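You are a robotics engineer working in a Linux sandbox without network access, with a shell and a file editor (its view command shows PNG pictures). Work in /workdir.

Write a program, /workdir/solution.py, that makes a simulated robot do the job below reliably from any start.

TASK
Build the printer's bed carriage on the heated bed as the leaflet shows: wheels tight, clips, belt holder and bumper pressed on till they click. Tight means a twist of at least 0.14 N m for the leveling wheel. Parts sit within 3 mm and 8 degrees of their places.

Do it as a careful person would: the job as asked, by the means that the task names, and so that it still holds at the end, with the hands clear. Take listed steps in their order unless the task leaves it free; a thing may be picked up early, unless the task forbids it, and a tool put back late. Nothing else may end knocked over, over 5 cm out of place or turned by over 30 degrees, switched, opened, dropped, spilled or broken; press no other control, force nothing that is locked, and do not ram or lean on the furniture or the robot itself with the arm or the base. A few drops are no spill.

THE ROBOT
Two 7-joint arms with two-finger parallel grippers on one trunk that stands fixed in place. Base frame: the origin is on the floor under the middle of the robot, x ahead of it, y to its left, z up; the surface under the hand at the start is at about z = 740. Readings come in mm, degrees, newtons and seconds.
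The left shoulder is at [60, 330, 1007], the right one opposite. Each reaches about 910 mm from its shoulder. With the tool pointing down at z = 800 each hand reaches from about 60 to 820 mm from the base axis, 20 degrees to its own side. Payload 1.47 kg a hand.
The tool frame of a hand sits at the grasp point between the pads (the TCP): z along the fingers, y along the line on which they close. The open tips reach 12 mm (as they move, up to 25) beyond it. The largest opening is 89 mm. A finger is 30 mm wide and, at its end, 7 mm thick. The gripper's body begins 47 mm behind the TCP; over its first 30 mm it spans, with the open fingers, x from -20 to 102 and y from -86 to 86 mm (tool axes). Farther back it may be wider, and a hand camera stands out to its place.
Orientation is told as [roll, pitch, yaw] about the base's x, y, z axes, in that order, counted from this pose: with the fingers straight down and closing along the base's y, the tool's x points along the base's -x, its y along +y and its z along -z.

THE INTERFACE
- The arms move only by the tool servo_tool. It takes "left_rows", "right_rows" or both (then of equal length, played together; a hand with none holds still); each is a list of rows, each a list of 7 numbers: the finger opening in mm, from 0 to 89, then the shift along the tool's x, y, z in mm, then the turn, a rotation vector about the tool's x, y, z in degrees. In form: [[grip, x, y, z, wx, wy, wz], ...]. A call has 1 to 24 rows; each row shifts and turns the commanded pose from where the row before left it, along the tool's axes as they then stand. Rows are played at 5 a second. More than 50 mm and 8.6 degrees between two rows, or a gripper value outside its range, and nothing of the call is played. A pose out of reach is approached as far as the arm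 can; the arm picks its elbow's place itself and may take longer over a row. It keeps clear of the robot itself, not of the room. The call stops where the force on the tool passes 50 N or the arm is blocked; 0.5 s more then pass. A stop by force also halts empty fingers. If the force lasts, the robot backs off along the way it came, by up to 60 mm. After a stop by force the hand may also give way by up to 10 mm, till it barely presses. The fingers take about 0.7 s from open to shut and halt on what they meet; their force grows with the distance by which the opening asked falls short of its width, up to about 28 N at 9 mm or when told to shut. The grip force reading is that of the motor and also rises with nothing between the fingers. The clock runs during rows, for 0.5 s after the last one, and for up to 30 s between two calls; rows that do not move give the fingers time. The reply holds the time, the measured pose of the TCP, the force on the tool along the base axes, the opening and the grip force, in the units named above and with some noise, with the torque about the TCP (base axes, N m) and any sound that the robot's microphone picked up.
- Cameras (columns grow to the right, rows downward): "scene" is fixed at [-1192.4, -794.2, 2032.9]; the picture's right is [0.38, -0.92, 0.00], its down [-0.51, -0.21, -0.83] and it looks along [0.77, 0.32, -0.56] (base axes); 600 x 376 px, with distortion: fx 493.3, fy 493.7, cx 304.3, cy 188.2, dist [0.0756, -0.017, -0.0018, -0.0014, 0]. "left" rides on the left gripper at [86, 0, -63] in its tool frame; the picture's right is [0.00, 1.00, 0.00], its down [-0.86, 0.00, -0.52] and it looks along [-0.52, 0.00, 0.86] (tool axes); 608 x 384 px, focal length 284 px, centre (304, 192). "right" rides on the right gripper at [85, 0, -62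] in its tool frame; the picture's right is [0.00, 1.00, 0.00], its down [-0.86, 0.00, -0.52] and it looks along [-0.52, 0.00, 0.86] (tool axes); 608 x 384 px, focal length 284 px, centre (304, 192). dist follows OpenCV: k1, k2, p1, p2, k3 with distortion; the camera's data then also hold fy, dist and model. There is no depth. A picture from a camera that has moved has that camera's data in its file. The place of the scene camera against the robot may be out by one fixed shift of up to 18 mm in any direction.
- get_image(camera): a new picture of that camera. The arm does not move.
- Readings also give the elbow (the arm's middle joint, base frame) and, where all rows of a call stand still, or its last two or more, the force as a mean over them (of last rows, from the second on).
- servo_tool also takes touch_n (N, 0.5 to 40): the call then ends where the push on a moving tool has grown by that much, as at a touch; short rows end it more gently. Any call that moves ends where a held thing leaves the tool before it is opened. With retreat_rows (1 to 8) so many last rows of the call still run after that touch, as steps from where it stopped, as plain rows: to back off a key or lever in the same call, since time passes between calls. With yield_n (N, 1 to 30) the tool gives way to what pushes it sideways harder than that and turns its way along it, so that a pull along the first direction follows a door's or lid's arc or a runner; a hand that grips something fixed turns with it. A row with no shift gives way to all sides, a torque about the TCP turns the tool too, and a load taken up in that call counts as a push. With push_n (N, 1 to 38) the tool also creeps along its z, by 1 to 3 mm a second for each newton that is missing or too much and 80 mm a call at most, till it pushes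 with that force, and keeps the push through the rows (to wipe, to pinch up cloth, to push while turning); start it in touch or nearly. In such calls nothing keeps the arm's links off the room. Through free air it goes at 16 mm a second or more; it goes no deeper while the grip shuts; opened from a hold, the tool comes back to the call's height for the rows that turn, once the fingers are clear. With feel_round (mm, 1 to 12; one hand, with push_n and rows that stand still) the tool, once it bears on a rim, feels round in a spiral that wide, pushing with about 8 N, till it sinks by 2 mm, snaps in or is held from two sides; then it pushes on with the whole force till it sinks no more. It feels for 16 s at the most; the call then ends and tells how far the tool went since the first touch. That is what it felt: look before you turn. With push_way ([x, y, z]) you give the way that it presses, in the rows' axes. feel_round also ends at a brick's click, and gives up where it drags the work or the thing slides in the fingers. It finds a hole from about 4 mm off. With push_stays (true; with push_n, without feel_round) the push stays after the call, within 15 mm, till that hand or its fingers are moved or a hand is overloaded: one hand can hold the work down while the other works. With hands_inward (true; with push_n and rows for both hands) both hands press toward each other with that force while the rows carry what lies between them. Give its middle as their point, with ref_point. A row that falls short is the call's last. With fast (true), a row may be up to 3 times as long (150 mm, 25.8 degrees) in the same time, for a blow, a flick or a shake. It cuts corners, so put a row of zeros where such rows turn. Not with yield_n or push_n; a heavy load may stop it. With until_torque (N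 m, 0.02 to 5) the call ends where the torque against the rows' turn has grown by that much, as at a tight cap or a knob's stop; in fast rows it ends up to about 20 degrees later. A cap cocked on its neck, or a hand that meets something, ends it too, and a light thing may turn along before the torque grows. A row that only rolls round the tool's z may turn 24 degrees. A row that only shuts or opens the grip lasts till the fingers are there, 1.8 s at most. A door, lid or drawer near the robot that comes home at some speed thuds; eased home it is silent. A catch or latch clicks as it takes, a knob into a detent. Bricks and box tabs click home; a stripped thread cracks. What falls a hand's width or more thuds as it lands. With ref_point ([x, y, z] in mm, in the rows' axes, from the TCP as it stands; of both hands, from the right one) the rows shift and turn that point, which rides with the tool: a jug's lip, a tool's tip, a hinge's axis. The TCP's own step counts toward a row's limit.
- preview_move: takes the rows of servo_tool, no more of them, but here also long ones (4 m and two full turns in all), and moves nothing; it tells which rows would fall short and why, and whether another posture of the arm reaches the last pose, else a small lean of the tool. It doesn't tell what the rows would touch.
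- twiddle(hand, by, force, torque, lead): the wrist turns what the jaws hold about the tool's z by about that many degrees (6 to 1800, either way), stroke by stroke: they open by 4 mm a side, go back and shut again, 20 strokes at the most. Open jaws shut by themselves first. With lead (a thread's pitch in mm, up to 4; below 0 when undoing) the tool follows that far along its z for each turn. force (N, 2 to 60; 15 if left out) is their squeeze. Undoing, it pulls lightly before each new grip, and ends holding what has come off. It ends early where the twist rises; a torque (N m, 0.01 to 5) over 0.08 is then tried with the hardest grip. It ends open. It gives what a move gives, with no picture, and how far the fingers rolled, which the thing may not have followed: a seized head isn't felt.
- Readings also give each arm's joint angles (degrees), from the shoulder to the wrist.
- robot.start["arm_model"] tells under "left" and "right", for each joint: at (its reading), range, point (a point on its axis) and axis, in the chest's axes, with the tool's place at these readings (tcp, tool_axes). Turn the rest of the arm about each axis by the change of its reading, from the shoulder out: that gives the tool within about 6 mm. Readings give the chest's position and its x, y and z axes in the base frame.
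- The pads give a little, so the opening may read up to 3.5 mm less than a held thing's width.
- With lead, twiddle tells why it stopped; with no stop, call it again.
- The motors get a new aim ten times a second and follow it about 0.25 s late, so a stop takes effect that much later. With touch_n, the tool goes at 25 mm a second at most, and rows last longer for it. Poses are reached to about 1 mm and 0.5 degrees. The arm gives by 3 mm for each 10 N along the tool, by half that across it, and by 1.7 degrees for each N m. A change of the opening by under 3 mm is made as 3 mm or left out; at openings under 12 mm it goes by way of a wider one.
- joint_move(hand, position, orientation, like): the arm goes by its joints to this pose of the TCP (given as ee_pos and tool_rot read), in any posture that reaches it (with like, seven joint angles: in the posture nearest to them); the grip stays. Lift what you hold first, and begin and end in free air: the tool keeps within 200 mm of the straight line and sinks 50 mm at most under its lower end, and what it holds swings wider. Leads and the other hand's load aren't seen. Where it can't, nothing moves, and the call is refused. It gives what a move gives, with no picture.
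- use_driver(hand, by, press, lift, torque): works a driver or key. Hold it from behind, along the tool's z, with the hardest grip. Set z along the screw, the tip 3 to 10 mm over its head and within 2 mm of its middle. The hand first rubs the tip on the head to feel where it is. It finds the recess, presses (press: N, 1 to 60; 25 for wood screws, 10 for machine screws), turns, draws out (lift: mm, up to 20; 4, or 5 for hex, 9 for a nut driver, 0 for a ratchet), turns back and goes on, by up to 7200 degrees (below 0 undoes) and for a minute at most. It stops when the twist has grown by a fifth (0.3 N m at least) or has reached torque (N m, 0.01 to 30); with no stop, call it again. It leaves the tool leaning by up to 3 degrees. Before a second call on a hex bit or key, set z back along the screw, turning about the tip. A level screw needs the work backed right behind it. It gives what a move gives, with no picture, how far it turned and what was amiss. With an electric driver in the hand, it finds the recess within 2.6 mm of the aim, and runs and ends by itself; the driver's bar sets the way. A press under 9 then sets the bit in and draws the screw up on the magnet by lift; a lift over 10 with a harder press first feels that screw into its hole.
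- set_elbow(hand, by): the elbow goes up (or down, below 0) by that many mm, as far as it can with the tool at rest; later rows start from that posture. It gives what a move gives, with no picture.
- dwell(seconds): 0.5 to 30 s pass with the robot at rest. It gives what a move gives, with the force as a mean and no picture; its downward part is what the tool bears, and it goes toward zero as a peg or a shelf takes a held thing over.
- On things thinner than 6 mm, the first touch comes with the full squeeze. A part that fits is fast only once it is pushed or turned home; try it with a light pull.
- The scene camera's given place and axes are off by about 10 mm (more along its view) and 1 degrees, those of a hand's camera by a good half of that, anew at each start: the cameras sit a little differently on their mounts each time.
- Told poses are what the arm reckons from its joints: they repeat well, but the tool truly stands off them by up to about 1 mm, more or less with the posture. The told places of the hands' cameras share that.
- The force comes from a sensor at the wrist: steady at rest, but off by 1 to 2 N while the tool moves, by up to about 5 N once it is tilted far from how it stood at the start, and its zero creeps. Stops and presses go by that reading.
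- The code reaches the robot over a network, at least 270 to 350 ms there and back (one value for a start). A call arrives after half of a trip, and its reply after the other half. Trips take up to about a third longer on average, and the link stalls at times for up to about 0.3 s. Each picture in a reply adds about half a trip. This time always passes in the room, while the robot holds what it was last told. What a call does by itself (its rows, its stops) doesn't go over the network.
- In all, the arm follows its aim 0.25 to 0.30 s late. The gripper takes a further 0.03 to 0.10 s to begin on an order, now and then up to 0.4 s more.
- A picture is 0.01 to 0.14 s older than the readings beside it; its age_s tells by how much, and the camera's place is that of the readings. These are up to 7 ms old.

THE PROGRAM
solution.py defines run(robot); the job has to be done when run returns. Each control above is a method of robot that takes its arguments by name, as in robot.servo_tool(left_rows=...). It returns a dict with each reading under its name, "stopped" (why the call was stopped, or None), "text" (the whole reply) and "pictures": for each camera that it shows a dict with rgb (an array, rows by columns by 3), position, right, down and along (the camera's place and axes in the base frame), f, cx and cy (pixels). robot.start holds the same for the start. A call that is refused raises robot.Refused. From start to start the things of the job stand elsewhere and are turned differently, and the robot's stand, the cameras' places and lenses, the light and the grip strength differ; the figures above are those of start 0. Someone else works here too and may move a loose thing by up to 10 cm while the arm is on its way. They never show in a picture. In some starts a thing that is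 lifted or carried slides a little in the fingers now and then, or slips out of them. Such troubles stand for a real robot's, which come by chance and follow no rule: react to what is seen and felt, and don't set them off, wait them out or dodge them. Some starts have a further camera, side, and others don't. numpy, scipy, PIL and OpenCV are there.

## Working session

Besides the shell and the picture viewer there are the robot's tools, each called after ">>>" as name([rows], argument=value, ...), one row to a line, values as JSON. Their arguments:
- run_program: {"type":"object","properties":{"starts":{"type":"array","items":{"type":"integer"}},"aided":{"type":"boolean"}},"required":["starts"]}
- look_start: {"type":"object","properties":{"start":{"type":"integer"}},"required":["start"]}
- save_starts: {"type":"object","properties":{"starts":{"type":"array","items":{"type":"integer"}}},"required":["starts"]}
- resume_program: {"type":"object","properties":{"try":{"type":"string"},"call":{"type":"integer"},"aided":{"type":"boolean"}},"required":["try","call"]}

Start 0 reads:
clock: 0.0
left_ee_pos: [462.0, 24.7, 1061.7]
left_tool_rot: [-0.1, 0.0, 0.0]
left_wrist_force: [0.0, 0.0, 0.0]
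left_torque: [0.0, 0.0, 0.0]
left_width: 88.7
left_gripper_force: 0.0
left_joint angles: [24.7, 5.1, 13.2, 95.5, -1.1, 79.5, -142.0]
left_elbow: [125.1, 287.1, 1293.9]
right_ee_pos: [561.0, -349.1, 989.1]
right_tool_rot: [0.0, -0.1, -0.1]
right_wrist_force: [0.0, 0.0, 0.0]
right_torque: [0.0, 0.0, 0.0]
right_width: 88.7
right_gripper_force: 0.1
right_joint angles: [105.3, -38.9, -87.9, 104.6, -39.6, 79.9, -153.7]
right_elbow: [159.1, -492.0, 1236.2]
chest position: [-0.2, -0.1, 1006.9]
chest axes: [[1.0, 0.0, 0.0], [0.0, 1.0, 0.0], [0.0, 0.0, 1.0]]
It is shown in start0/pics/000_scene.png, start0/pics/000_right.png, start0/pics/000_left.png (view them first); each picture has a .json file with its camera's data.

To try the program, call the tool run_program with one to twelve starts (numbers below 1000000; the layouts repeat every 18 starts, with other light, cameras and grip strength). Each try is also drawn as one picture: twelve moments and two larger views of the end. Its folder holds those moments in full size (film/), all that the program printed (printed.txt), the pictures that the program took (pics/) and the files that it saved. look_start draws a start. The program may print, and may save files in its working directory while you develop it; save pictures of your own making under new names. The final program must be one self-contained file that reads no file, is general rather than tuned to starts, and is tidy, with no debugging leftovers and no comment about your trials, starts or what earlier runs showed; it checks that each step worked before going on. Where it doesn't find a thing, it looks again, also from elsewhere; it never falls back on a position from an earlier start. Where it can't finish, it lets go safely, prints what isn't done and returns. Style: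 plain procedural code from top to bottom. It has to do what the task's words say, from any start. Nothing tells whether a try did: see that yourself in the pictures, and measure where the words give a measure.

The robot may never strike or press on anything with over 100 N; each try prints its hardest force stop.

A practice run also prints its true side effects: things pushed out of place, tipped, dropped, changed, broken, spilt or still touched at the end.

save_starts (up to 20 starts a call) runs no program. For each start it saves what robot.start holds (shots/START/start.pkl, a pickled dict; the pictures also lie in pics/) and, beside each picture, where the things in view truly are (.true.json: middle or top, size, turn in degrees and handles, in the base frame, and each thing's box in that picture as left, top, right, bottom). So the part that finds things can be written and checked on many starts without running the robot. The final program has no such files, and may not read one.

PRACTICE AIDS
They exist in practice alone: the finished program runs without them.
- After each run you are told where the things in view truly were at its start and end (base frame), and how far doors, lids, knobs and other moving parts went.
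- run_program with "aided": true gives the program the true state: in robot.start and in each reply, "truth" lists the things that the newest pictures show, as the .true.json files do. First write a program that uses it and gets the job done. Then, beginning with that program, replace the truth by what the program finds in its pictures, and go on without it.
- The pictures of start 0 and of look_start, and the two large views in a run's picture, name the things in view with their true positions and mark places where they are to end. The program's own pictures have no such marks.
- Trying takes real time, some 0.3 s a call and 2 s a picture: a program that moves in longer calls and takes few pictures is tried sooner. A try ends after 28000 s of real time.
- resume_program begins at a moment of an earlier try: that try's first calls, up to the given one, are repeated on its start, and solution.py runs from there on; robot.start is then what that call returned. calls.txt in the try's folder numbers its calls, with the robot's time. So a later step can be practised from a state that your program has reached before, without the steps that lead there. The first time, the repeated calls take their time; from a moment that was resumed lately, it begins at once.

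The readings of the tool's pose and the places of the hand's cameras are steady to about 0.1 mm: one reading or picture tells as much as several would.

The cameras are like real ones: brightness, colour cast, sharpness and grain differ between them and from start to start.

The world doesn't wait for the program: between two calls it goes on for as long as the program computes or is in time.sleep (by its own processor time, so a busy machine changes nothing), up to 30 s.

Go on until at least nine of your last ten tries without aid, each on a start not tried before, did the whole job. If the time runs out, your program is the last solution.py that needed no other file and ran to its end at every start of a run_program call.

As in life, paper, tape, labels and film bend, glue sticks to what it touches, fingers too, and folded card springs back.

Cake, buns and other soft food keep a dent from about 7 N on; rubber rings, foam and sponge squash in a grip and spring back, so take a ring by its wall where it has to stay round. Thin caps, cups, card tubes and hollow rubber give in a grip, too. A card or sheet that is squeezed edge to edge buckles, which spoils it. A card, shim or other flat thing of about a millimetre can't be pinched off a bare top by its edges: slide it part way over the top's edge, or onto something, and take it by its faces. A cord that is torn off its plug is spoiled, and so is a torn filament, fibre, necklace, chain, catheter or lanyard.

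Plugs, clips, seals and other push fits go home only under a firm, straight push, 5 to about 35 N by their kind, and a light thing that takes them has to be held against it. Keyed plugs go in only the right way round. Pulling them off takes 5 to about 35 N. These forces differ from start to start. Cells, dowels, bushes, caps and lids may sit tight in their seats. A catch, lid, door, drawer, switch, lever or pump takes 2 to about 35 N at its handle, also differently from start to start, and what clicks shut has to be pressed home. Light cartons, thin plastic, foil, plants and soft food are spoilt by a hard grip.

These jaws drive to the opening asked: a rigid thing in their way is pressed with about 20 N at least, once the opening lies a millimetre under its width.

```bash
cd /workdir; ls -laR . | head -50; for f in start0/pics/*.json; do echo $f; cat $f; echo; done; nproc; python3 -V
```

```text
.:
total 16
drwxr-xr-x  4 agent agent 4096 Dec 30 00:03 .
drwxr-xr-x 22 root  root  4096 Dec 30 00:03 ..
drwxr-xr-x  2 agent agent 4096 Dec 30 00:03 pics
drwxr-xr-x  3 agent agent 4096 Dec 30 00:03 start0

./pics:
total 8
drwxr-xr-x 2 agent agent 4096 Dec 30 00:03 .
drwxr-xr-x 4 agent agent 4096 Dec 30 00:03 ..

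./start0:
total 12
drwxr-xr-x 3 agent agent 4096 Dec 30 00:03 .
drwxr-xr-x 4 agent agent 4096 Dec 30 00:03 ..
drwxr-xr-x 2 agent agent 4096 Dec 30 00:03 pics

./start0/pics:
total 1056
drwxr-xr-x 2 agent agent   4096 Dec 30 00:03 .
drwxr-xr-x 3 agent agent   4096 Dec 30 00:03 ..
-rw-r--r-- 1 agent agent    192 Jan  1  1970 000_left.json
-rw-r--r-- 1 agent agent 383224 Jan  1  1970 000_left.png
-rw-r--r-- 1 agent agent    195 Jan  1  1970 000_right.json
-rw-r--r-- 1 agent agent 348138 Jan  1  1970 000_right.png
-rw-r--r-- 1 agent agent    278 Jan  1  1970 000_scene.json
-rw-r--r-- 1 agent agent 324522 Jan  1  1970 000_scene.png
start0/pics/000_left.json
{"position": [374.9, 24.8, 1124.8], "right": [-0.0019, 1.0, 0.0016], "down": [0.8564, 0.0008, 0.5164], "along": [0.5164, 0.0024, -0.8564], "f": 284.2, "cx": 304.0, "cy": 192.0, "age_s": 0.037}
start0/pics/000_right.json
{"position": [474.8, -347.7, 1050.9], "right": [-0.0007, 1.0, 0.0025], "down": [0.8557, -0.0006, 0.5176], "along": [0.5176, 0.0026, -0.8557], "f": 284.2, "cx": 304.0, "cy": 192.0, "age_s": 0.022}
start0/pics/000_scene.json
{"position": [-1192.4, -794.2, 2032.9], "right": [0.3821, -0.9241, 0.0], "down": [-0.5146, -0.2128, -0.8306], "along": [0.7676, 0.3174, -0.5569], "f": 493.3, "cx": 304.3, "cy": 188.2, "fy": 493.7, "dist": [0.0756, -0.017, -0.0018, -0.0014, 0], "model": "radial", "age_s": 0.039}
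2
Python 3.13.15
```

View /workdir/start0/pics/000_scene.png

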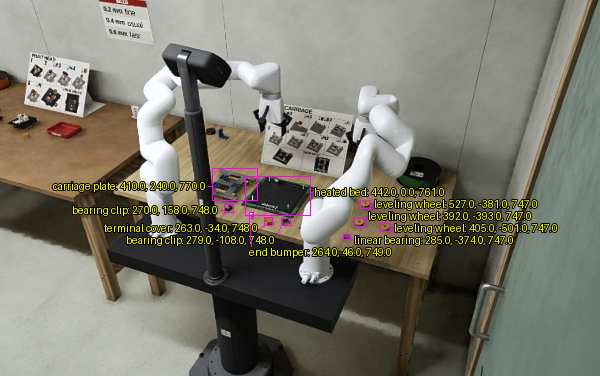

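View /workdir/start0/pics/000_right.png

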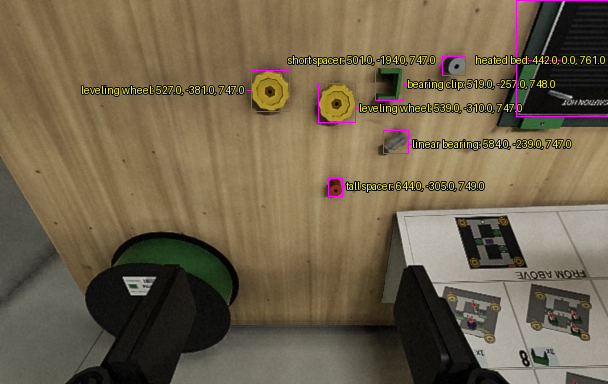

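View /workdir/start0/pics/000_left.png

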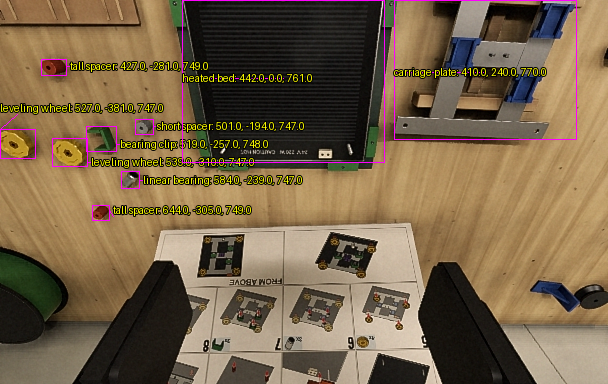

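>>> save_starts(starts=[0,1,2,3,4,5,6,7,8,9,10,11,12,13,14,15,16,17])

```text
shots/0: start.pkl, pics/000_scene.true.json, pics/000_right.true.json, pics/000_left.true.json
shots/1: start.pkl, pics/000_scene.true.json, pics/000_right.true.json, pics/000_left.true.json
shots/2: start.pkl, pics/000_scene.true.json, pics/000_right.true.json, pics/000_left.true.json, pics/000_side.true.json
shots/3: start.pkl, pics/000_scene.true.json, pics/000_right.true.json, pics/000_left.true.json, pics/000_side.true.json
shots/4: start.pkl, pics/000_scene.true.json, pics/000_right.true.json, pics/000_left.true.json
shots/5: start.pkl, pics/000_scene.true.json, pics/000_right.true.json, pics/000_left.true.json, pics/000_side.true.json
shots/6: start.pkl, pics/000_scene.true.json, pics/000_right.true.json, pics/000_left.true.json, pics/000_side.true.json
shots/7: start.pkl, pics/000_scene.true.json, pics/000_right.true.json, pics/000_left.true.json, pics/000_side.true.json
shots/8: start.pkl, pics/000_scene.true.json, pics/000_right.true.json, pics/000_left.true.json, pics/000_side.true.json
shots/9: start.pkl, pics/000_scene.true.json, pics/000_right.true.json, pics/000_left.true.json
shots/10: start.pkl, pics/000_scene.true.json, pics/000_right.true.json, pics/000_left.true.json
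shots/11: start.pkl, pics/000_scene.true.json, pics/000_right.true.json, pics/000_left.true.json
shots/12: start.pkl, pics/000_scene.true.json, pics/000_right.true.json, pics/000_left.true.json, pics/000_side.true.json
shots/13: start.pkl, pics/000_scene.true.json, pics/000_right.true.json, pics/000_left.true.json
shots/14: start.pkl, pics/000_scene.true.json, pics/000_right.true.json, pics/000_left.true.json, pics/000_side.true.json
shots/15: start.pkl, pics/000_scene.true.json, pics/000_right.true.json, pics/000_left.true.json, pics/000_side.true.json
shots/16: start.pkl, pics/000_scene.true.json, pics/000_right.true.json, pics/000_left.true.json
shots/17: start.pkl, pics/000_scene.true.json, pics/000_right.true.json, pics/000_left.true.json, pics/000_side.true.json
```

>>> look_start(start=1)

```text
clock: 0.0
left_ee_pos: [462.3, -11.3, 1083.6]
left_tool_rot: [0.0, 0.0, -0.1]
left_wrist_force: [0.0, 0.0, 0.0]
left_torque: [0.0, 0.0, 0.0]
left_width: 88.7
left_gripper_force: 0.1
left_joint angles: [29.0, 10.4, 12.9, 85.3, -2.3, 84.6, -138.2]
left_elbow: [144.9, 270.0, 1285.9]
right_ee_pos: [464.2, -442.3, 977.4]
right_tool_rot: [-0.2, -0.1, 0.1]
right_wrist_force: [0.0, 0.0, 0.0]
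right_torque: [0.0, 0.0, 0.0]
right_width: 88.7
right_gripper_force: 0.1
right_joint angles: [-71.8, -16.6, 51.8, 125.5, 14.1, 65.5, 152.8]
right_elbow: [82.9, -267.2, 1297.0]
chest position: [0.0, -0.0, 1007.0]
chest axes: [[1.0, -0.0004, 0.0], [0.0004, 1.0, 0.0], [0.0, 0.0, 1.0]]
head pan, tilt: [-7.4, 54.9]
pictures: runs/002_start1/pics/000_scene.png, runs/002_start1/pics/000_right.png, runs/002_start1/pics/000_left.png
```

```bash
cd /workdir; ls -R shots/0 shots/2 runs; for f in shots/0/pics/*.true.json; do echo $f; cat $f; echo; done; python3 -c "
import pickle
d=pickle.load(open('shots/2/start.pkl','rb'))
for k,v in d.items():
    if k=='pictures':
        for c,p in v.items(): print(c,{a:(b if a!='rgb' else b.shape) for a,b in p.items()})
    else: print(k,repr(v))
"
```

```text
runs:
002_start1

runs/002_start1:
pics

runs/002_start1/pics:
000_left.json
000_left.png
000_right.json
000_right.png
000_scene.json
000_scene.png

shots/0:
pics
start.pkl

shots/0/pics:
000_left.json
000_left.png
000_left.true.json
000_right.json
000_right.png
000_right.true.json
000_scene.json
000_scene.png
000_scene.true.json

shots/2:
pics
start.pkl

shots/2/pics:
000_left.json
000_left.png
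000_left.true.json
000_right.json
000_right.png
000_right.true.json
000_scene.json
000_scene.png
000_scene.true.json
000_side.json
000_side.png
000_side.true.json
shots/0/pics/000_left.true.json
{"time_s": 0.0, "things": [{"name": "terminal cover", "centre": [263.0, -34.0, 748.0], "size": [54.0, 30.0, 16.0], "yaw": -152.0, "tilt": 0, "foot_top_z": [740.0, 756.0]}, {"name": "short spacer", "centre": [501.0, -194.0, 747.0], "size": [16.0, 16.0, 15.0], "yaw": -107.0, "tilt": 0, "foot_top_z": [740.0, 755.0], "box": [135, 119, 153, 134]}, {"name": "tall spacer", "centre": [427.0, -281.0, 749.0], "size": [16.0, 16.0, 18.0], "yaw": -71.0, "tilt": 0, "foot_top_z": [740.0, 758.0], "box": [41, 59, 66, 75]}, {"name": "tall spacer", "centre": [644.0, -305.0, 749.0], "size": [16.0, 16.0, 18.0], "yaw": 82.0, "tilt": 0, "foot_top_z": [740.0, 758.0], "box": [92, 205, 109, 220]}, {"name": "carriage plate", "centre": [410.0, 240.0, 770.0], "size": [194.0, 192.0, 12.0], "yaw": -92.0, "tilt": 0, "foot_top_z": [764.0, 776.0], "box": [394, 0, 576, 139]}, {"name": "linear bearing", "centre": [285.0, -374.0, 747.0], "size": [15.0, 24.0, 15.0], "yaw": 37.0, "tilt": 0, "foot_top_z": [740.0, 755.0]}, {"name": "linear bearing", "centre": [584.0, -239.0, 747.0], "size": [15.0, 24.0, 15.0], "yaw": -135.0, "tilt": 0, "foot_top_z": [740.0, 755.0], "box": [121, 171, 139, 188]}, {"name": "leveling wheel", "centre": [539.0, -310.0, 747.0], "size": [39.0, 39.0, 14.0], "yaw": 106.0, "tilt": 0, "foot_top_z": [740.0, 754.0], "box": [52, 138, 87, 166]}, {"name": "leveling wheel", "centre": [392.0, -393.0, 747.0], "size": [39.0, 39.0, 14.0], "yaw": 126.0, "tilt": 0, "foot_top_z": [740.0, 754.0]}, {"name": "leveling wheel", "centre": [527.0, -381.0, 747.0], "size": [39.0, 39.0, 14.0], "yaw": 21.0, "tilt": 0, "foot_top_z":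 [740.0, 754.0], "box": [0, 129, 35, 158]}, {"name": "leveling wheel", "centre": [405.0, -501.0, 747.0], "size": [39.0, 39.0, 14.0], "yaw": -169.0, "tilt": 0, "foot_top_z": [740.0, 754.0]}, {"name": "bearing clip", "centre": [270.0, 158.0, 748.0], "size": [30.0, 16.0, 22.0], "yaw": -13.0, "tilt": 90, "foot_top_z": [740.0, 756.0]}, {"name": "bearing clip", "centre": [279.0, -108.0, 748.0], "size": [30.0, 16.0, 22.0], "yaw": 129.0, "tilt": 90, "foot_top_z": [740.0, 756.0]}, {"name": "bearing clip", "centre": [519.0, -257.0, 748.0], "size": [30.0, 16.0, 22.0], "yaw": -179.0, "tilt": 90, "foot_top_z": [740.0, 756.0], "box": [86, 126, 116, 151]}, {"name": "end bumper", "centre": [264.0, 46.0, 749.0], "size": [16.0, 16.0, 18.0], "yaw": 84.0, "tilt": 0, "foot_top_z": [740.0, 758.0]}, {"name": "heated bed", "centre": [442.0, 0.0, 761.0], "size": [220.0, 220.0, 32.0], "yaw": -90.0, "tilt": 0, "foot_top_z": [745.0, 777.0], "box": [182, 0, 384, 162]}]}
shots/0/pics/000_right.true.json
{"time_s": 0.0, "things": [{"name": "terminal cover", "centre": [263.0, -34.0, 748.0], "size": [54.0, 30.0, 16.0], "yaw": -152.0, "tilt": 0, "foot_top_z": [740.0, 756.0]}, {"name": "short spacer", "centre": [501.0, -194.0, 747.0], "size": [16.0, 16.0, 15.0], "yaw": -107.0, "tilt": 0, "foot_top_z": [740.0, 755.0], "box": [442, 56, 465, 75]}, {"name": "tall spacer", "centre": [427.0, -281.0, 749.0], "size": [16.0, 16.0, 18.0], "yaw": -71.0, "tilt": 0, "foot_top_z": [740.0, 758.0]}, {"name": "tall spacer", "centre": [644.0, -305.0, 749.0], "size": [16.0, 16.0, 18.0], "yaw": 82.0, "tilt": 0, "foot_top_z": [740.0, 758.0], "box": [328, 178, 342, 196]}, {"name": "carriage plate", "centre": [410.0, 240.0, 770.0], "size": [194.0, 192.0, 12.0], "yaw": -92.0, "tilt": 0, "foot_top_z": [764.0, 776.0]}, {"name": "linear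 bearing", "centre": [285.0, -374.0, 747.0], "size": [15.0, 24.0, 15.0], "yaw": 37.0, "tilt": 0, "foot_top_z": [740.0, 755.0]}, {"name": "linear bearing", "centre": [584.0, -239.0, 747.0], "size": [15.0, 24.0, 15.0], "yaw": -135.0, "tilt": 0, "foot_top_z": [740.0, 755.0], "box": [383, 130, 408, 153]}, {"name": "leveling wheel", "centre": [539.0, -310.0, 747.0], "size": [39.0, 39.0, 14.0], "yaw": 106.0, "tilt": 0, "foot_top_z": [740.0, 754.0], "box": [318, 83, 355, 122]}, {"name": "leveling wheel", "centre": [392.0, -393.0, 747.0], "size": [39.0, 39.0, 14.0], "yaw": 126.0, "tilt": 0, "foot_top_z": [740.0, 754.0]}, {"name": "leveling wheel", "centre": [527.0, -381.0, 747.0], "size": [39.0, 39.0, 14.0], "yaw": 21.0, "tilt": 0, "foot_top_z": [740.0, 754.0], "box": [251, 70, 289, 111]}, {"name": "leveling wheel", "centre": [405.0, -501.0, 747.0], "size": [39.0, 39.0, 14.0], "yaw": -169.0, "tilt": 0, "foot_top_z": [740.0, 754.0]}, {"name": "bearing clip", "centre": [270.0, 158.0, 748.0], "size": [30.0, 16.0, 22.0], "yaw": -13.0, "tilt": 90, "foot_top_z": [740.0, 756.0]}, {"name": "bearing clip", "centre": [279.0, -108.0, 748.0], "size": [30.0, 16.0, 22.0], "yaw": 129.0, "tilt": 90, "foot_top_z": [740.0, 756.0]}, {"name": "bearing clip", "centre": [519.0, -257.0, 748.0], "size": [30.0, 16.0, 22.0], "yaw": -179.0, "tilt": 90, "foot_top_z": [740.0, 756.0], "box": [375, 67, 403, 100]}, {"name": "end bumper", "centre": [264.0, 46.0, 749.0], "size": [16.0, 16.0, 18.0], "yaw": 84.0, "tilt": 0, "foot_top_z": [740.0, 758.0]}, {"name": "heated bed", "centre": [442.0, 0.0, 761.0], "size": [220.0, 220.0, 32.0], "yaw": -90.0, "tilt": 0, "foot_top_z": [745.0, 777.0], "box": [516, 0, 608, 116]}]}
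shots/0/pics/000_scene.true.json
{"time_s": 0.0, "things": [{"name": "terminal cover", "centre": [263.0, -34.0, 748.0], "size": [54.0, 30.0, 16.0], "yaw": -152.0, "tilt": 0, "foot_top_z": [740.0, 756.0], "box": [264, 217, 272, 225]}, {"name": "short spacer", "centre": [501.0, -194.0, 747.0], "size": [16.0, 16.0, 15.0], "yaw": -107.0, "tilt": 0, "foot_top_z": [740.0, 755.0]}, {"name": "tall spacer", "centre": [427.0, -281.0, 749.0], "size": [16.0, 16.0, 18.0], "yaw": -71.0, "tilt": 0, "foot_top_z": [740.0, 758.0]}, {"name": "tall spacer", "centre": [644.0, -305.0, 749.0], "size": [16.0, 16.0, 18.0], "yaw": 82.0, "tilt": 0, "foot_top_z": [740.0, 758.0]}, {"name": "carriage plate", "centre": [410.0, 240.0, 770.0], "size": [194.0, 192.0, 12.0], "yaw": -92.0, "tilt": 0, "foot_top_z": [764.0, 776.0], "box": [212, 168, 257, 200]}, {"name": "linear bearing", "centre": [285.0, -374.0, 747.0], "size": [15.0, 24.0, 15.0], "yaw": 37.0, "tilt": 0, "foot_top_z": [740.0, 755.0], "box": [343, 234, 350, 239]}, {"name": "linear bearing", "centre": [584.0, -239.0, 747.0], "size": [15.0, 24.0, 15.0], "yaw": -135.0, "tilt": 0, "foot_top_z": [740.0, 755.0]}, {"name": "leveling wheel", "centre": [539.0, -310.0, 747.0], "size": [39.0, 39.0, 14.0], "yaw": 106.0, "tilt": 0, "foot_top_z": [740.0, 754.0]}, {"name": "leveling wheel", "centre": [392.0, -393.0, 747.0], "size": [39.0, 39.0, 14.0], "yaw": 126.0, "tilt": 0, "foot_top_z": [740.0, 754.0], "box": [354, 218, 364, 226]}, {"name": "leveling wheel", "centre": [527.0, -381.0, 747.0], "size": [39.0, 39.0, 14.0], "yaw": 21.0, "tilt": 0, "foot_top_z": [740.0, 754.0], "box": [360, 200, 370, 208]}, {"name": "leveling wheel", "centre": [405.0, -501.0, 747.0], "size": [39.0, 39.0, 14.0], "yaw": -169.0, "tilt": 0, "foot_top_z": [740.0, 754.0], "box": [380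, 223, 390, 231]}, {"name": "bearing clip", "centre": [270.0, 158.0, 748.0], "size": [30.0, 16.0, 22.0], "yaw": -13.0, "tilt": 90, "foot_top_z": [740.0, 756.0], "box": [224, 204, 233, 212]}, {"name": "bearing clip", "centre": [279.0, -108.0, 748.0], "size": [30.0, 16.0, 22.0], "yaw": 129.0, "tilt": 90, "foot_top_z": [740.0, 756.0], "box": [281, 218, 290, 225]}, {"name": "bearing clip", "centre": [519.0, -257.0, 748.0], "size": [30.0, 16.0, 22.0], "yaw": -179.0, "tilt": 90, "foot_top_z": [740.0, 756.0]}, {"name": "end bumper", "centre": [264.0, 46.0, 749.0], "size": [16.0, 16.0, 18.0], "yaw": 84.0, "tilt": 0, "foot_top_z": [740.0, 758.0], "box": [249, 212, 253, 218]}, {"name": "heated bed", "centre": [442.0, 0.0, 761.0], "size": [220.0, 220.0, 32.0], "yaw": -90.0, "tilt": 0, "foot_top_z": [745.0, 777.0], "box": [245, 176, 310, 215]}]}
stopped None
text 'clock: 0.0\nleft_ee_pos: [454.5, 87.8, 1025.6]\nleft_tool_rot: [0.0, 0.0, 0.0]\nleft_wrist_force: [0.0, 0.0, 0.0]\nleft_torque: [0.0, 0.0, 0.0]\nleft_width: 88.7\nleft_gripper_force: 0.1\nleft_joint angles: [28.7, -3.1, 2.8, 110.7, 0.2, 72.3, -148.6]\nleft_elbow: [91.1, 309.9, 1302.1]\nright_ee_pos: [407.9, -217.8, 1087.5]\nright_tool_rot: [0.1, 0.0, 0.0]\nright_wrist_force: [0.0, 0.0, 0.0]\nright_torque: [0.0, 0.0, 0.0]\nright_width: 88.7\nright_gripper_force: 0.1\nright_joint angles: [79.9, -35.0, -44.6, 117.4, -23.7, 89.1, -138.7]\nright_elbow: [72.0, -471.9, 1268.9]\nchest position: [-0.1, 0.2, 1007.0]\nchest axes: [[1.0, -0.0004, 0.0], [0.0004, 1.0, 0.0], [0.0, 0.0, 1.0]]\nhead pan, tilt: [-6.7, 50.7]'
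clock 0.0
left_ee_pos [454.5, 87.8, 1025.6]
left_tool_rot [0.0, 0.0, 0.0]
left_wrist_force [0.0, 0.0, 0.0]
left_torque [0.0, 0.0, 0.0]
left_width 88.7
left_gripper_force 0.1
left_joint angles [28.7, -3.1, 2.8, 110.7, 0.2, 72.3, -148.6]
left_elbow [91.1, 309.9, 1302.1]
right_ee_pos [407.9, -217.8, 1087.5]
right_tool_rot [0.1, 0.0, 0.0]
right_wrist_force [0.0, 0.0, 0.0]
right_torque [0.0, 0.0, 0.0]
right_width 88.7
right_gripper_force 0.1
right_joint angles [79.9, -35.0, -44.6, 117.4, -23.7, 89.1, -138.7]
right_elbow [72.0, -471.9, 1268.9]
chest position [-0.1, 0.2, 1007.0]
chest axes [[1.0, -0.0004, 0.0], [0.0004, 1.0, 0.0], [0.0, 0.0, 1.0]]
head pan, tilt [-6.7, 50.7]
scene {'position': array([  -5.4,  -11.4, 1475.5]), 'right': array([-0.1179, -0.993 ,  0.    ]), 'down': array([-0.7688,  0.0913, -0.633 ]), 'along': array([ 0.6285, -0.0746, -0.7742]), 'f': 233.3, 'cx': 304.3, 'cy': 188.2, 'fy': 233.5, 'dist': array([ 0.0756, -0.017 , -0.0018, -0.0014,  0.    ]), 'model': 'radial', 'age_s': 0.044, 'rgb': (376, 600, 3)}
right {'position': array([ 320.2, -217.4, 1150.9]), 'right': array([-6.0e-04,  1.0e+00,  1.5e-03]), 'down': array([ 8.560e-01, -4.000e-04,  5.169e-01]), 'along': array([ 0.5169,  0.0015, -0.856 ]), 'f': 284.2, 'cx': 304.0, 'cy': 192.0, 'age_s': 0.047, 'rgb': (384, 608, 3)}
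left {'position': array([ 367.8,   87.5, 1088.7]), 'right': array([5.e-04, 1.e+00, 0.e+00]), 'down': array([ 8.558e-01, -4.000e-04,  5.173e-01]), 'along': array([ 5.173e-01, -3.000e-04, -8.558e-01]), 'f': 284.2, 'cx': 304.0, 'cy': 192.0, 'age_s': 0.044, 'rgb': (384, 608, 3)}
side {'position': array([ 851.4, -811.5, 2194. ]), 'right': array([0.922 , 0.3873, 0.    ]), 'down': array([ 0.341 , -0.8117, -0.4742]), 'along': array([-0.1837,  0.4372, -0.8804]), 'f': 657.9, 'cx': 306.7, 'cy': 250.4, 'fy': 658.1, 'dist': array([-0.0199,  0.0037,  0.0007, -0.0004,  0.    ]), 'model': 'radial', 'age_s': 0.044, 'rgb': (496, 624, 3)}
arm_model {'left': {'at': [28.68, -3.05, 2.77, 110.7, 0.16, 72.31, -148.6], 'range': [[-175.0, 175.0], [-116.0, 118.0], [-175.0, 175.0], [-3.0, 181.0], [-175.0, 175.0], [-95.0, 178.0], [-175.0, 175.0]], 'point': [[60.0, 330.0, 0.0], [60.0, 330.0, 0.0], [46.3, 337.5, 292.6], [91.0, 310.1, 295.4], [389.6, 127.7, 265.4], [389.6, 127.7, 265.4], [454.5, 88.1, 168.4]], 'axis': [[0.0, 0.0, -1.0], [0.4799, 0.8773, 0.0], [0.0467, -0.0255, -0.9986], [0.5216, 0.8532, 0.0026], [-0.8134, 0.4964, 0.3033], [0.5209, 0.8536, 0.0], [-0.0005, 0.0003, 1.0]], 'slides': [False, False, False, False, False, False, False], 'tcp': [454.6, 88.0, 18.6], 'tool_axes': [[-1.0, -0.0001, -0.0005], [-0.0001, 1.0, -0.0003], [0.0005, -0.0003, -1.0]]}, 'right': {'at': [79.88, -34.98, -44.6, 117.44, -23.69, 89.08, -138.72], 'range': [[-175.0, 175.0], [-116.0, 118.0], [-175.0, 175.0], [-3.0, 181.0], [-175.0, 175.0], [-95.0, 178.0], [-175.0, 175.0]], 'point': [[60.0, -330.0, 0.0], [60.0, -330.0, 0.0], [30.5, -495.4, 240.1], [72.2, -471.7, 261.5], [350.7, -268.2, 327.2], [350.7, -268.2, 327.2], [407.8, -217.9, 230.3]], 'axis': [[0.0, 0.0, 1.0], [-0.9844, 0.1757, 0.0], [-0.1007, -0.5644, 0.8194],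 [-0.5999, 0.6914, 0.4025], [0.7508, 0.6604, -0.0153], [-0.6604, 0.7509, 0.0008], [0.0, 0.0011, -1.0]], 'slides': [False, False, False, False, False, False, False], 'tcp': [407.8, -217.8, 80.5], 'tool_axes': [[-1.0, -0.0009, 0.0], [-0.0009, 1.0, 0.0011], [0.0, 0.0011, -1.0]]}}
```

View /workdir/runs/002_start1/pics/000_left.png

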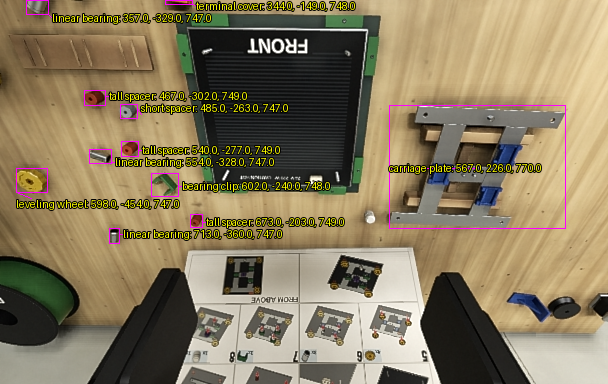

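View /workdir/runs/002_start1/pics/000_scene.png

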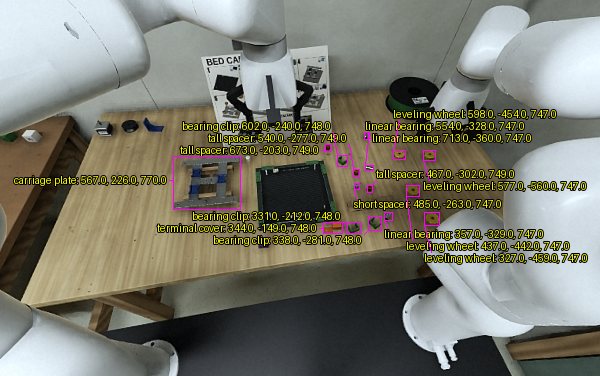

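```bash
cd /workdir; mkdir -p tmp; cat > tmp/mont.py <<'E'
import sys,cv2,numpy as np
def mont(files,out,cols=3,scale=1.0,labels=None):
    ims=[]
    for i,f in enumerate(files):
        im=cv2.imread(f) if isinstance(f,str) else f
        if im is None: im=np.zeros((384,608,3),np.uint8)
        im=cv2.resize(im,None,fx=scale,fy=scale,interpolation=cv2.INTER_CUBIC if scale>1 else cv2.INTER_AREA)
        t=labels[i] if labels else (f if isinstance(f,str) else str(i))
        cv2.putText(im,t[-40:],(3,14),0,0.45,(0,255,255),1)
        ims.append(im)
    h=max(i.shape[0] for i in ims);w=max(i.shape[1] for i in ims)
    rows=(len(ims)+cols-1)//cols
    M=np.zeros((rows*h,cols*w,3),np.uint8)
    for k,im in enumerate(ims):
        r,c=divmod(k,cols);M[r*h:r*h+im.shape[0],c*w:c*w+im.shape[1]]=im
    cv2.imwrite(out,M)
if __name__=='__main__':
    mont(sys.argv[4:],sys.argv[1],int(sys.argv[2]),float(sys.argv[3]))
E
python3 tmp/mont.py tmp/a.png 3 1 shots/{0..8}/pics/000_left.png; python3 tmp/mont.py tmp/b.png 3 1 shots/{9..17}/pics/000_left.png;  python3 tmp/mont.py tmp/c.png 3 1 shots/{0..8}/pics/000_scene.png
```

```text
(no output)
```

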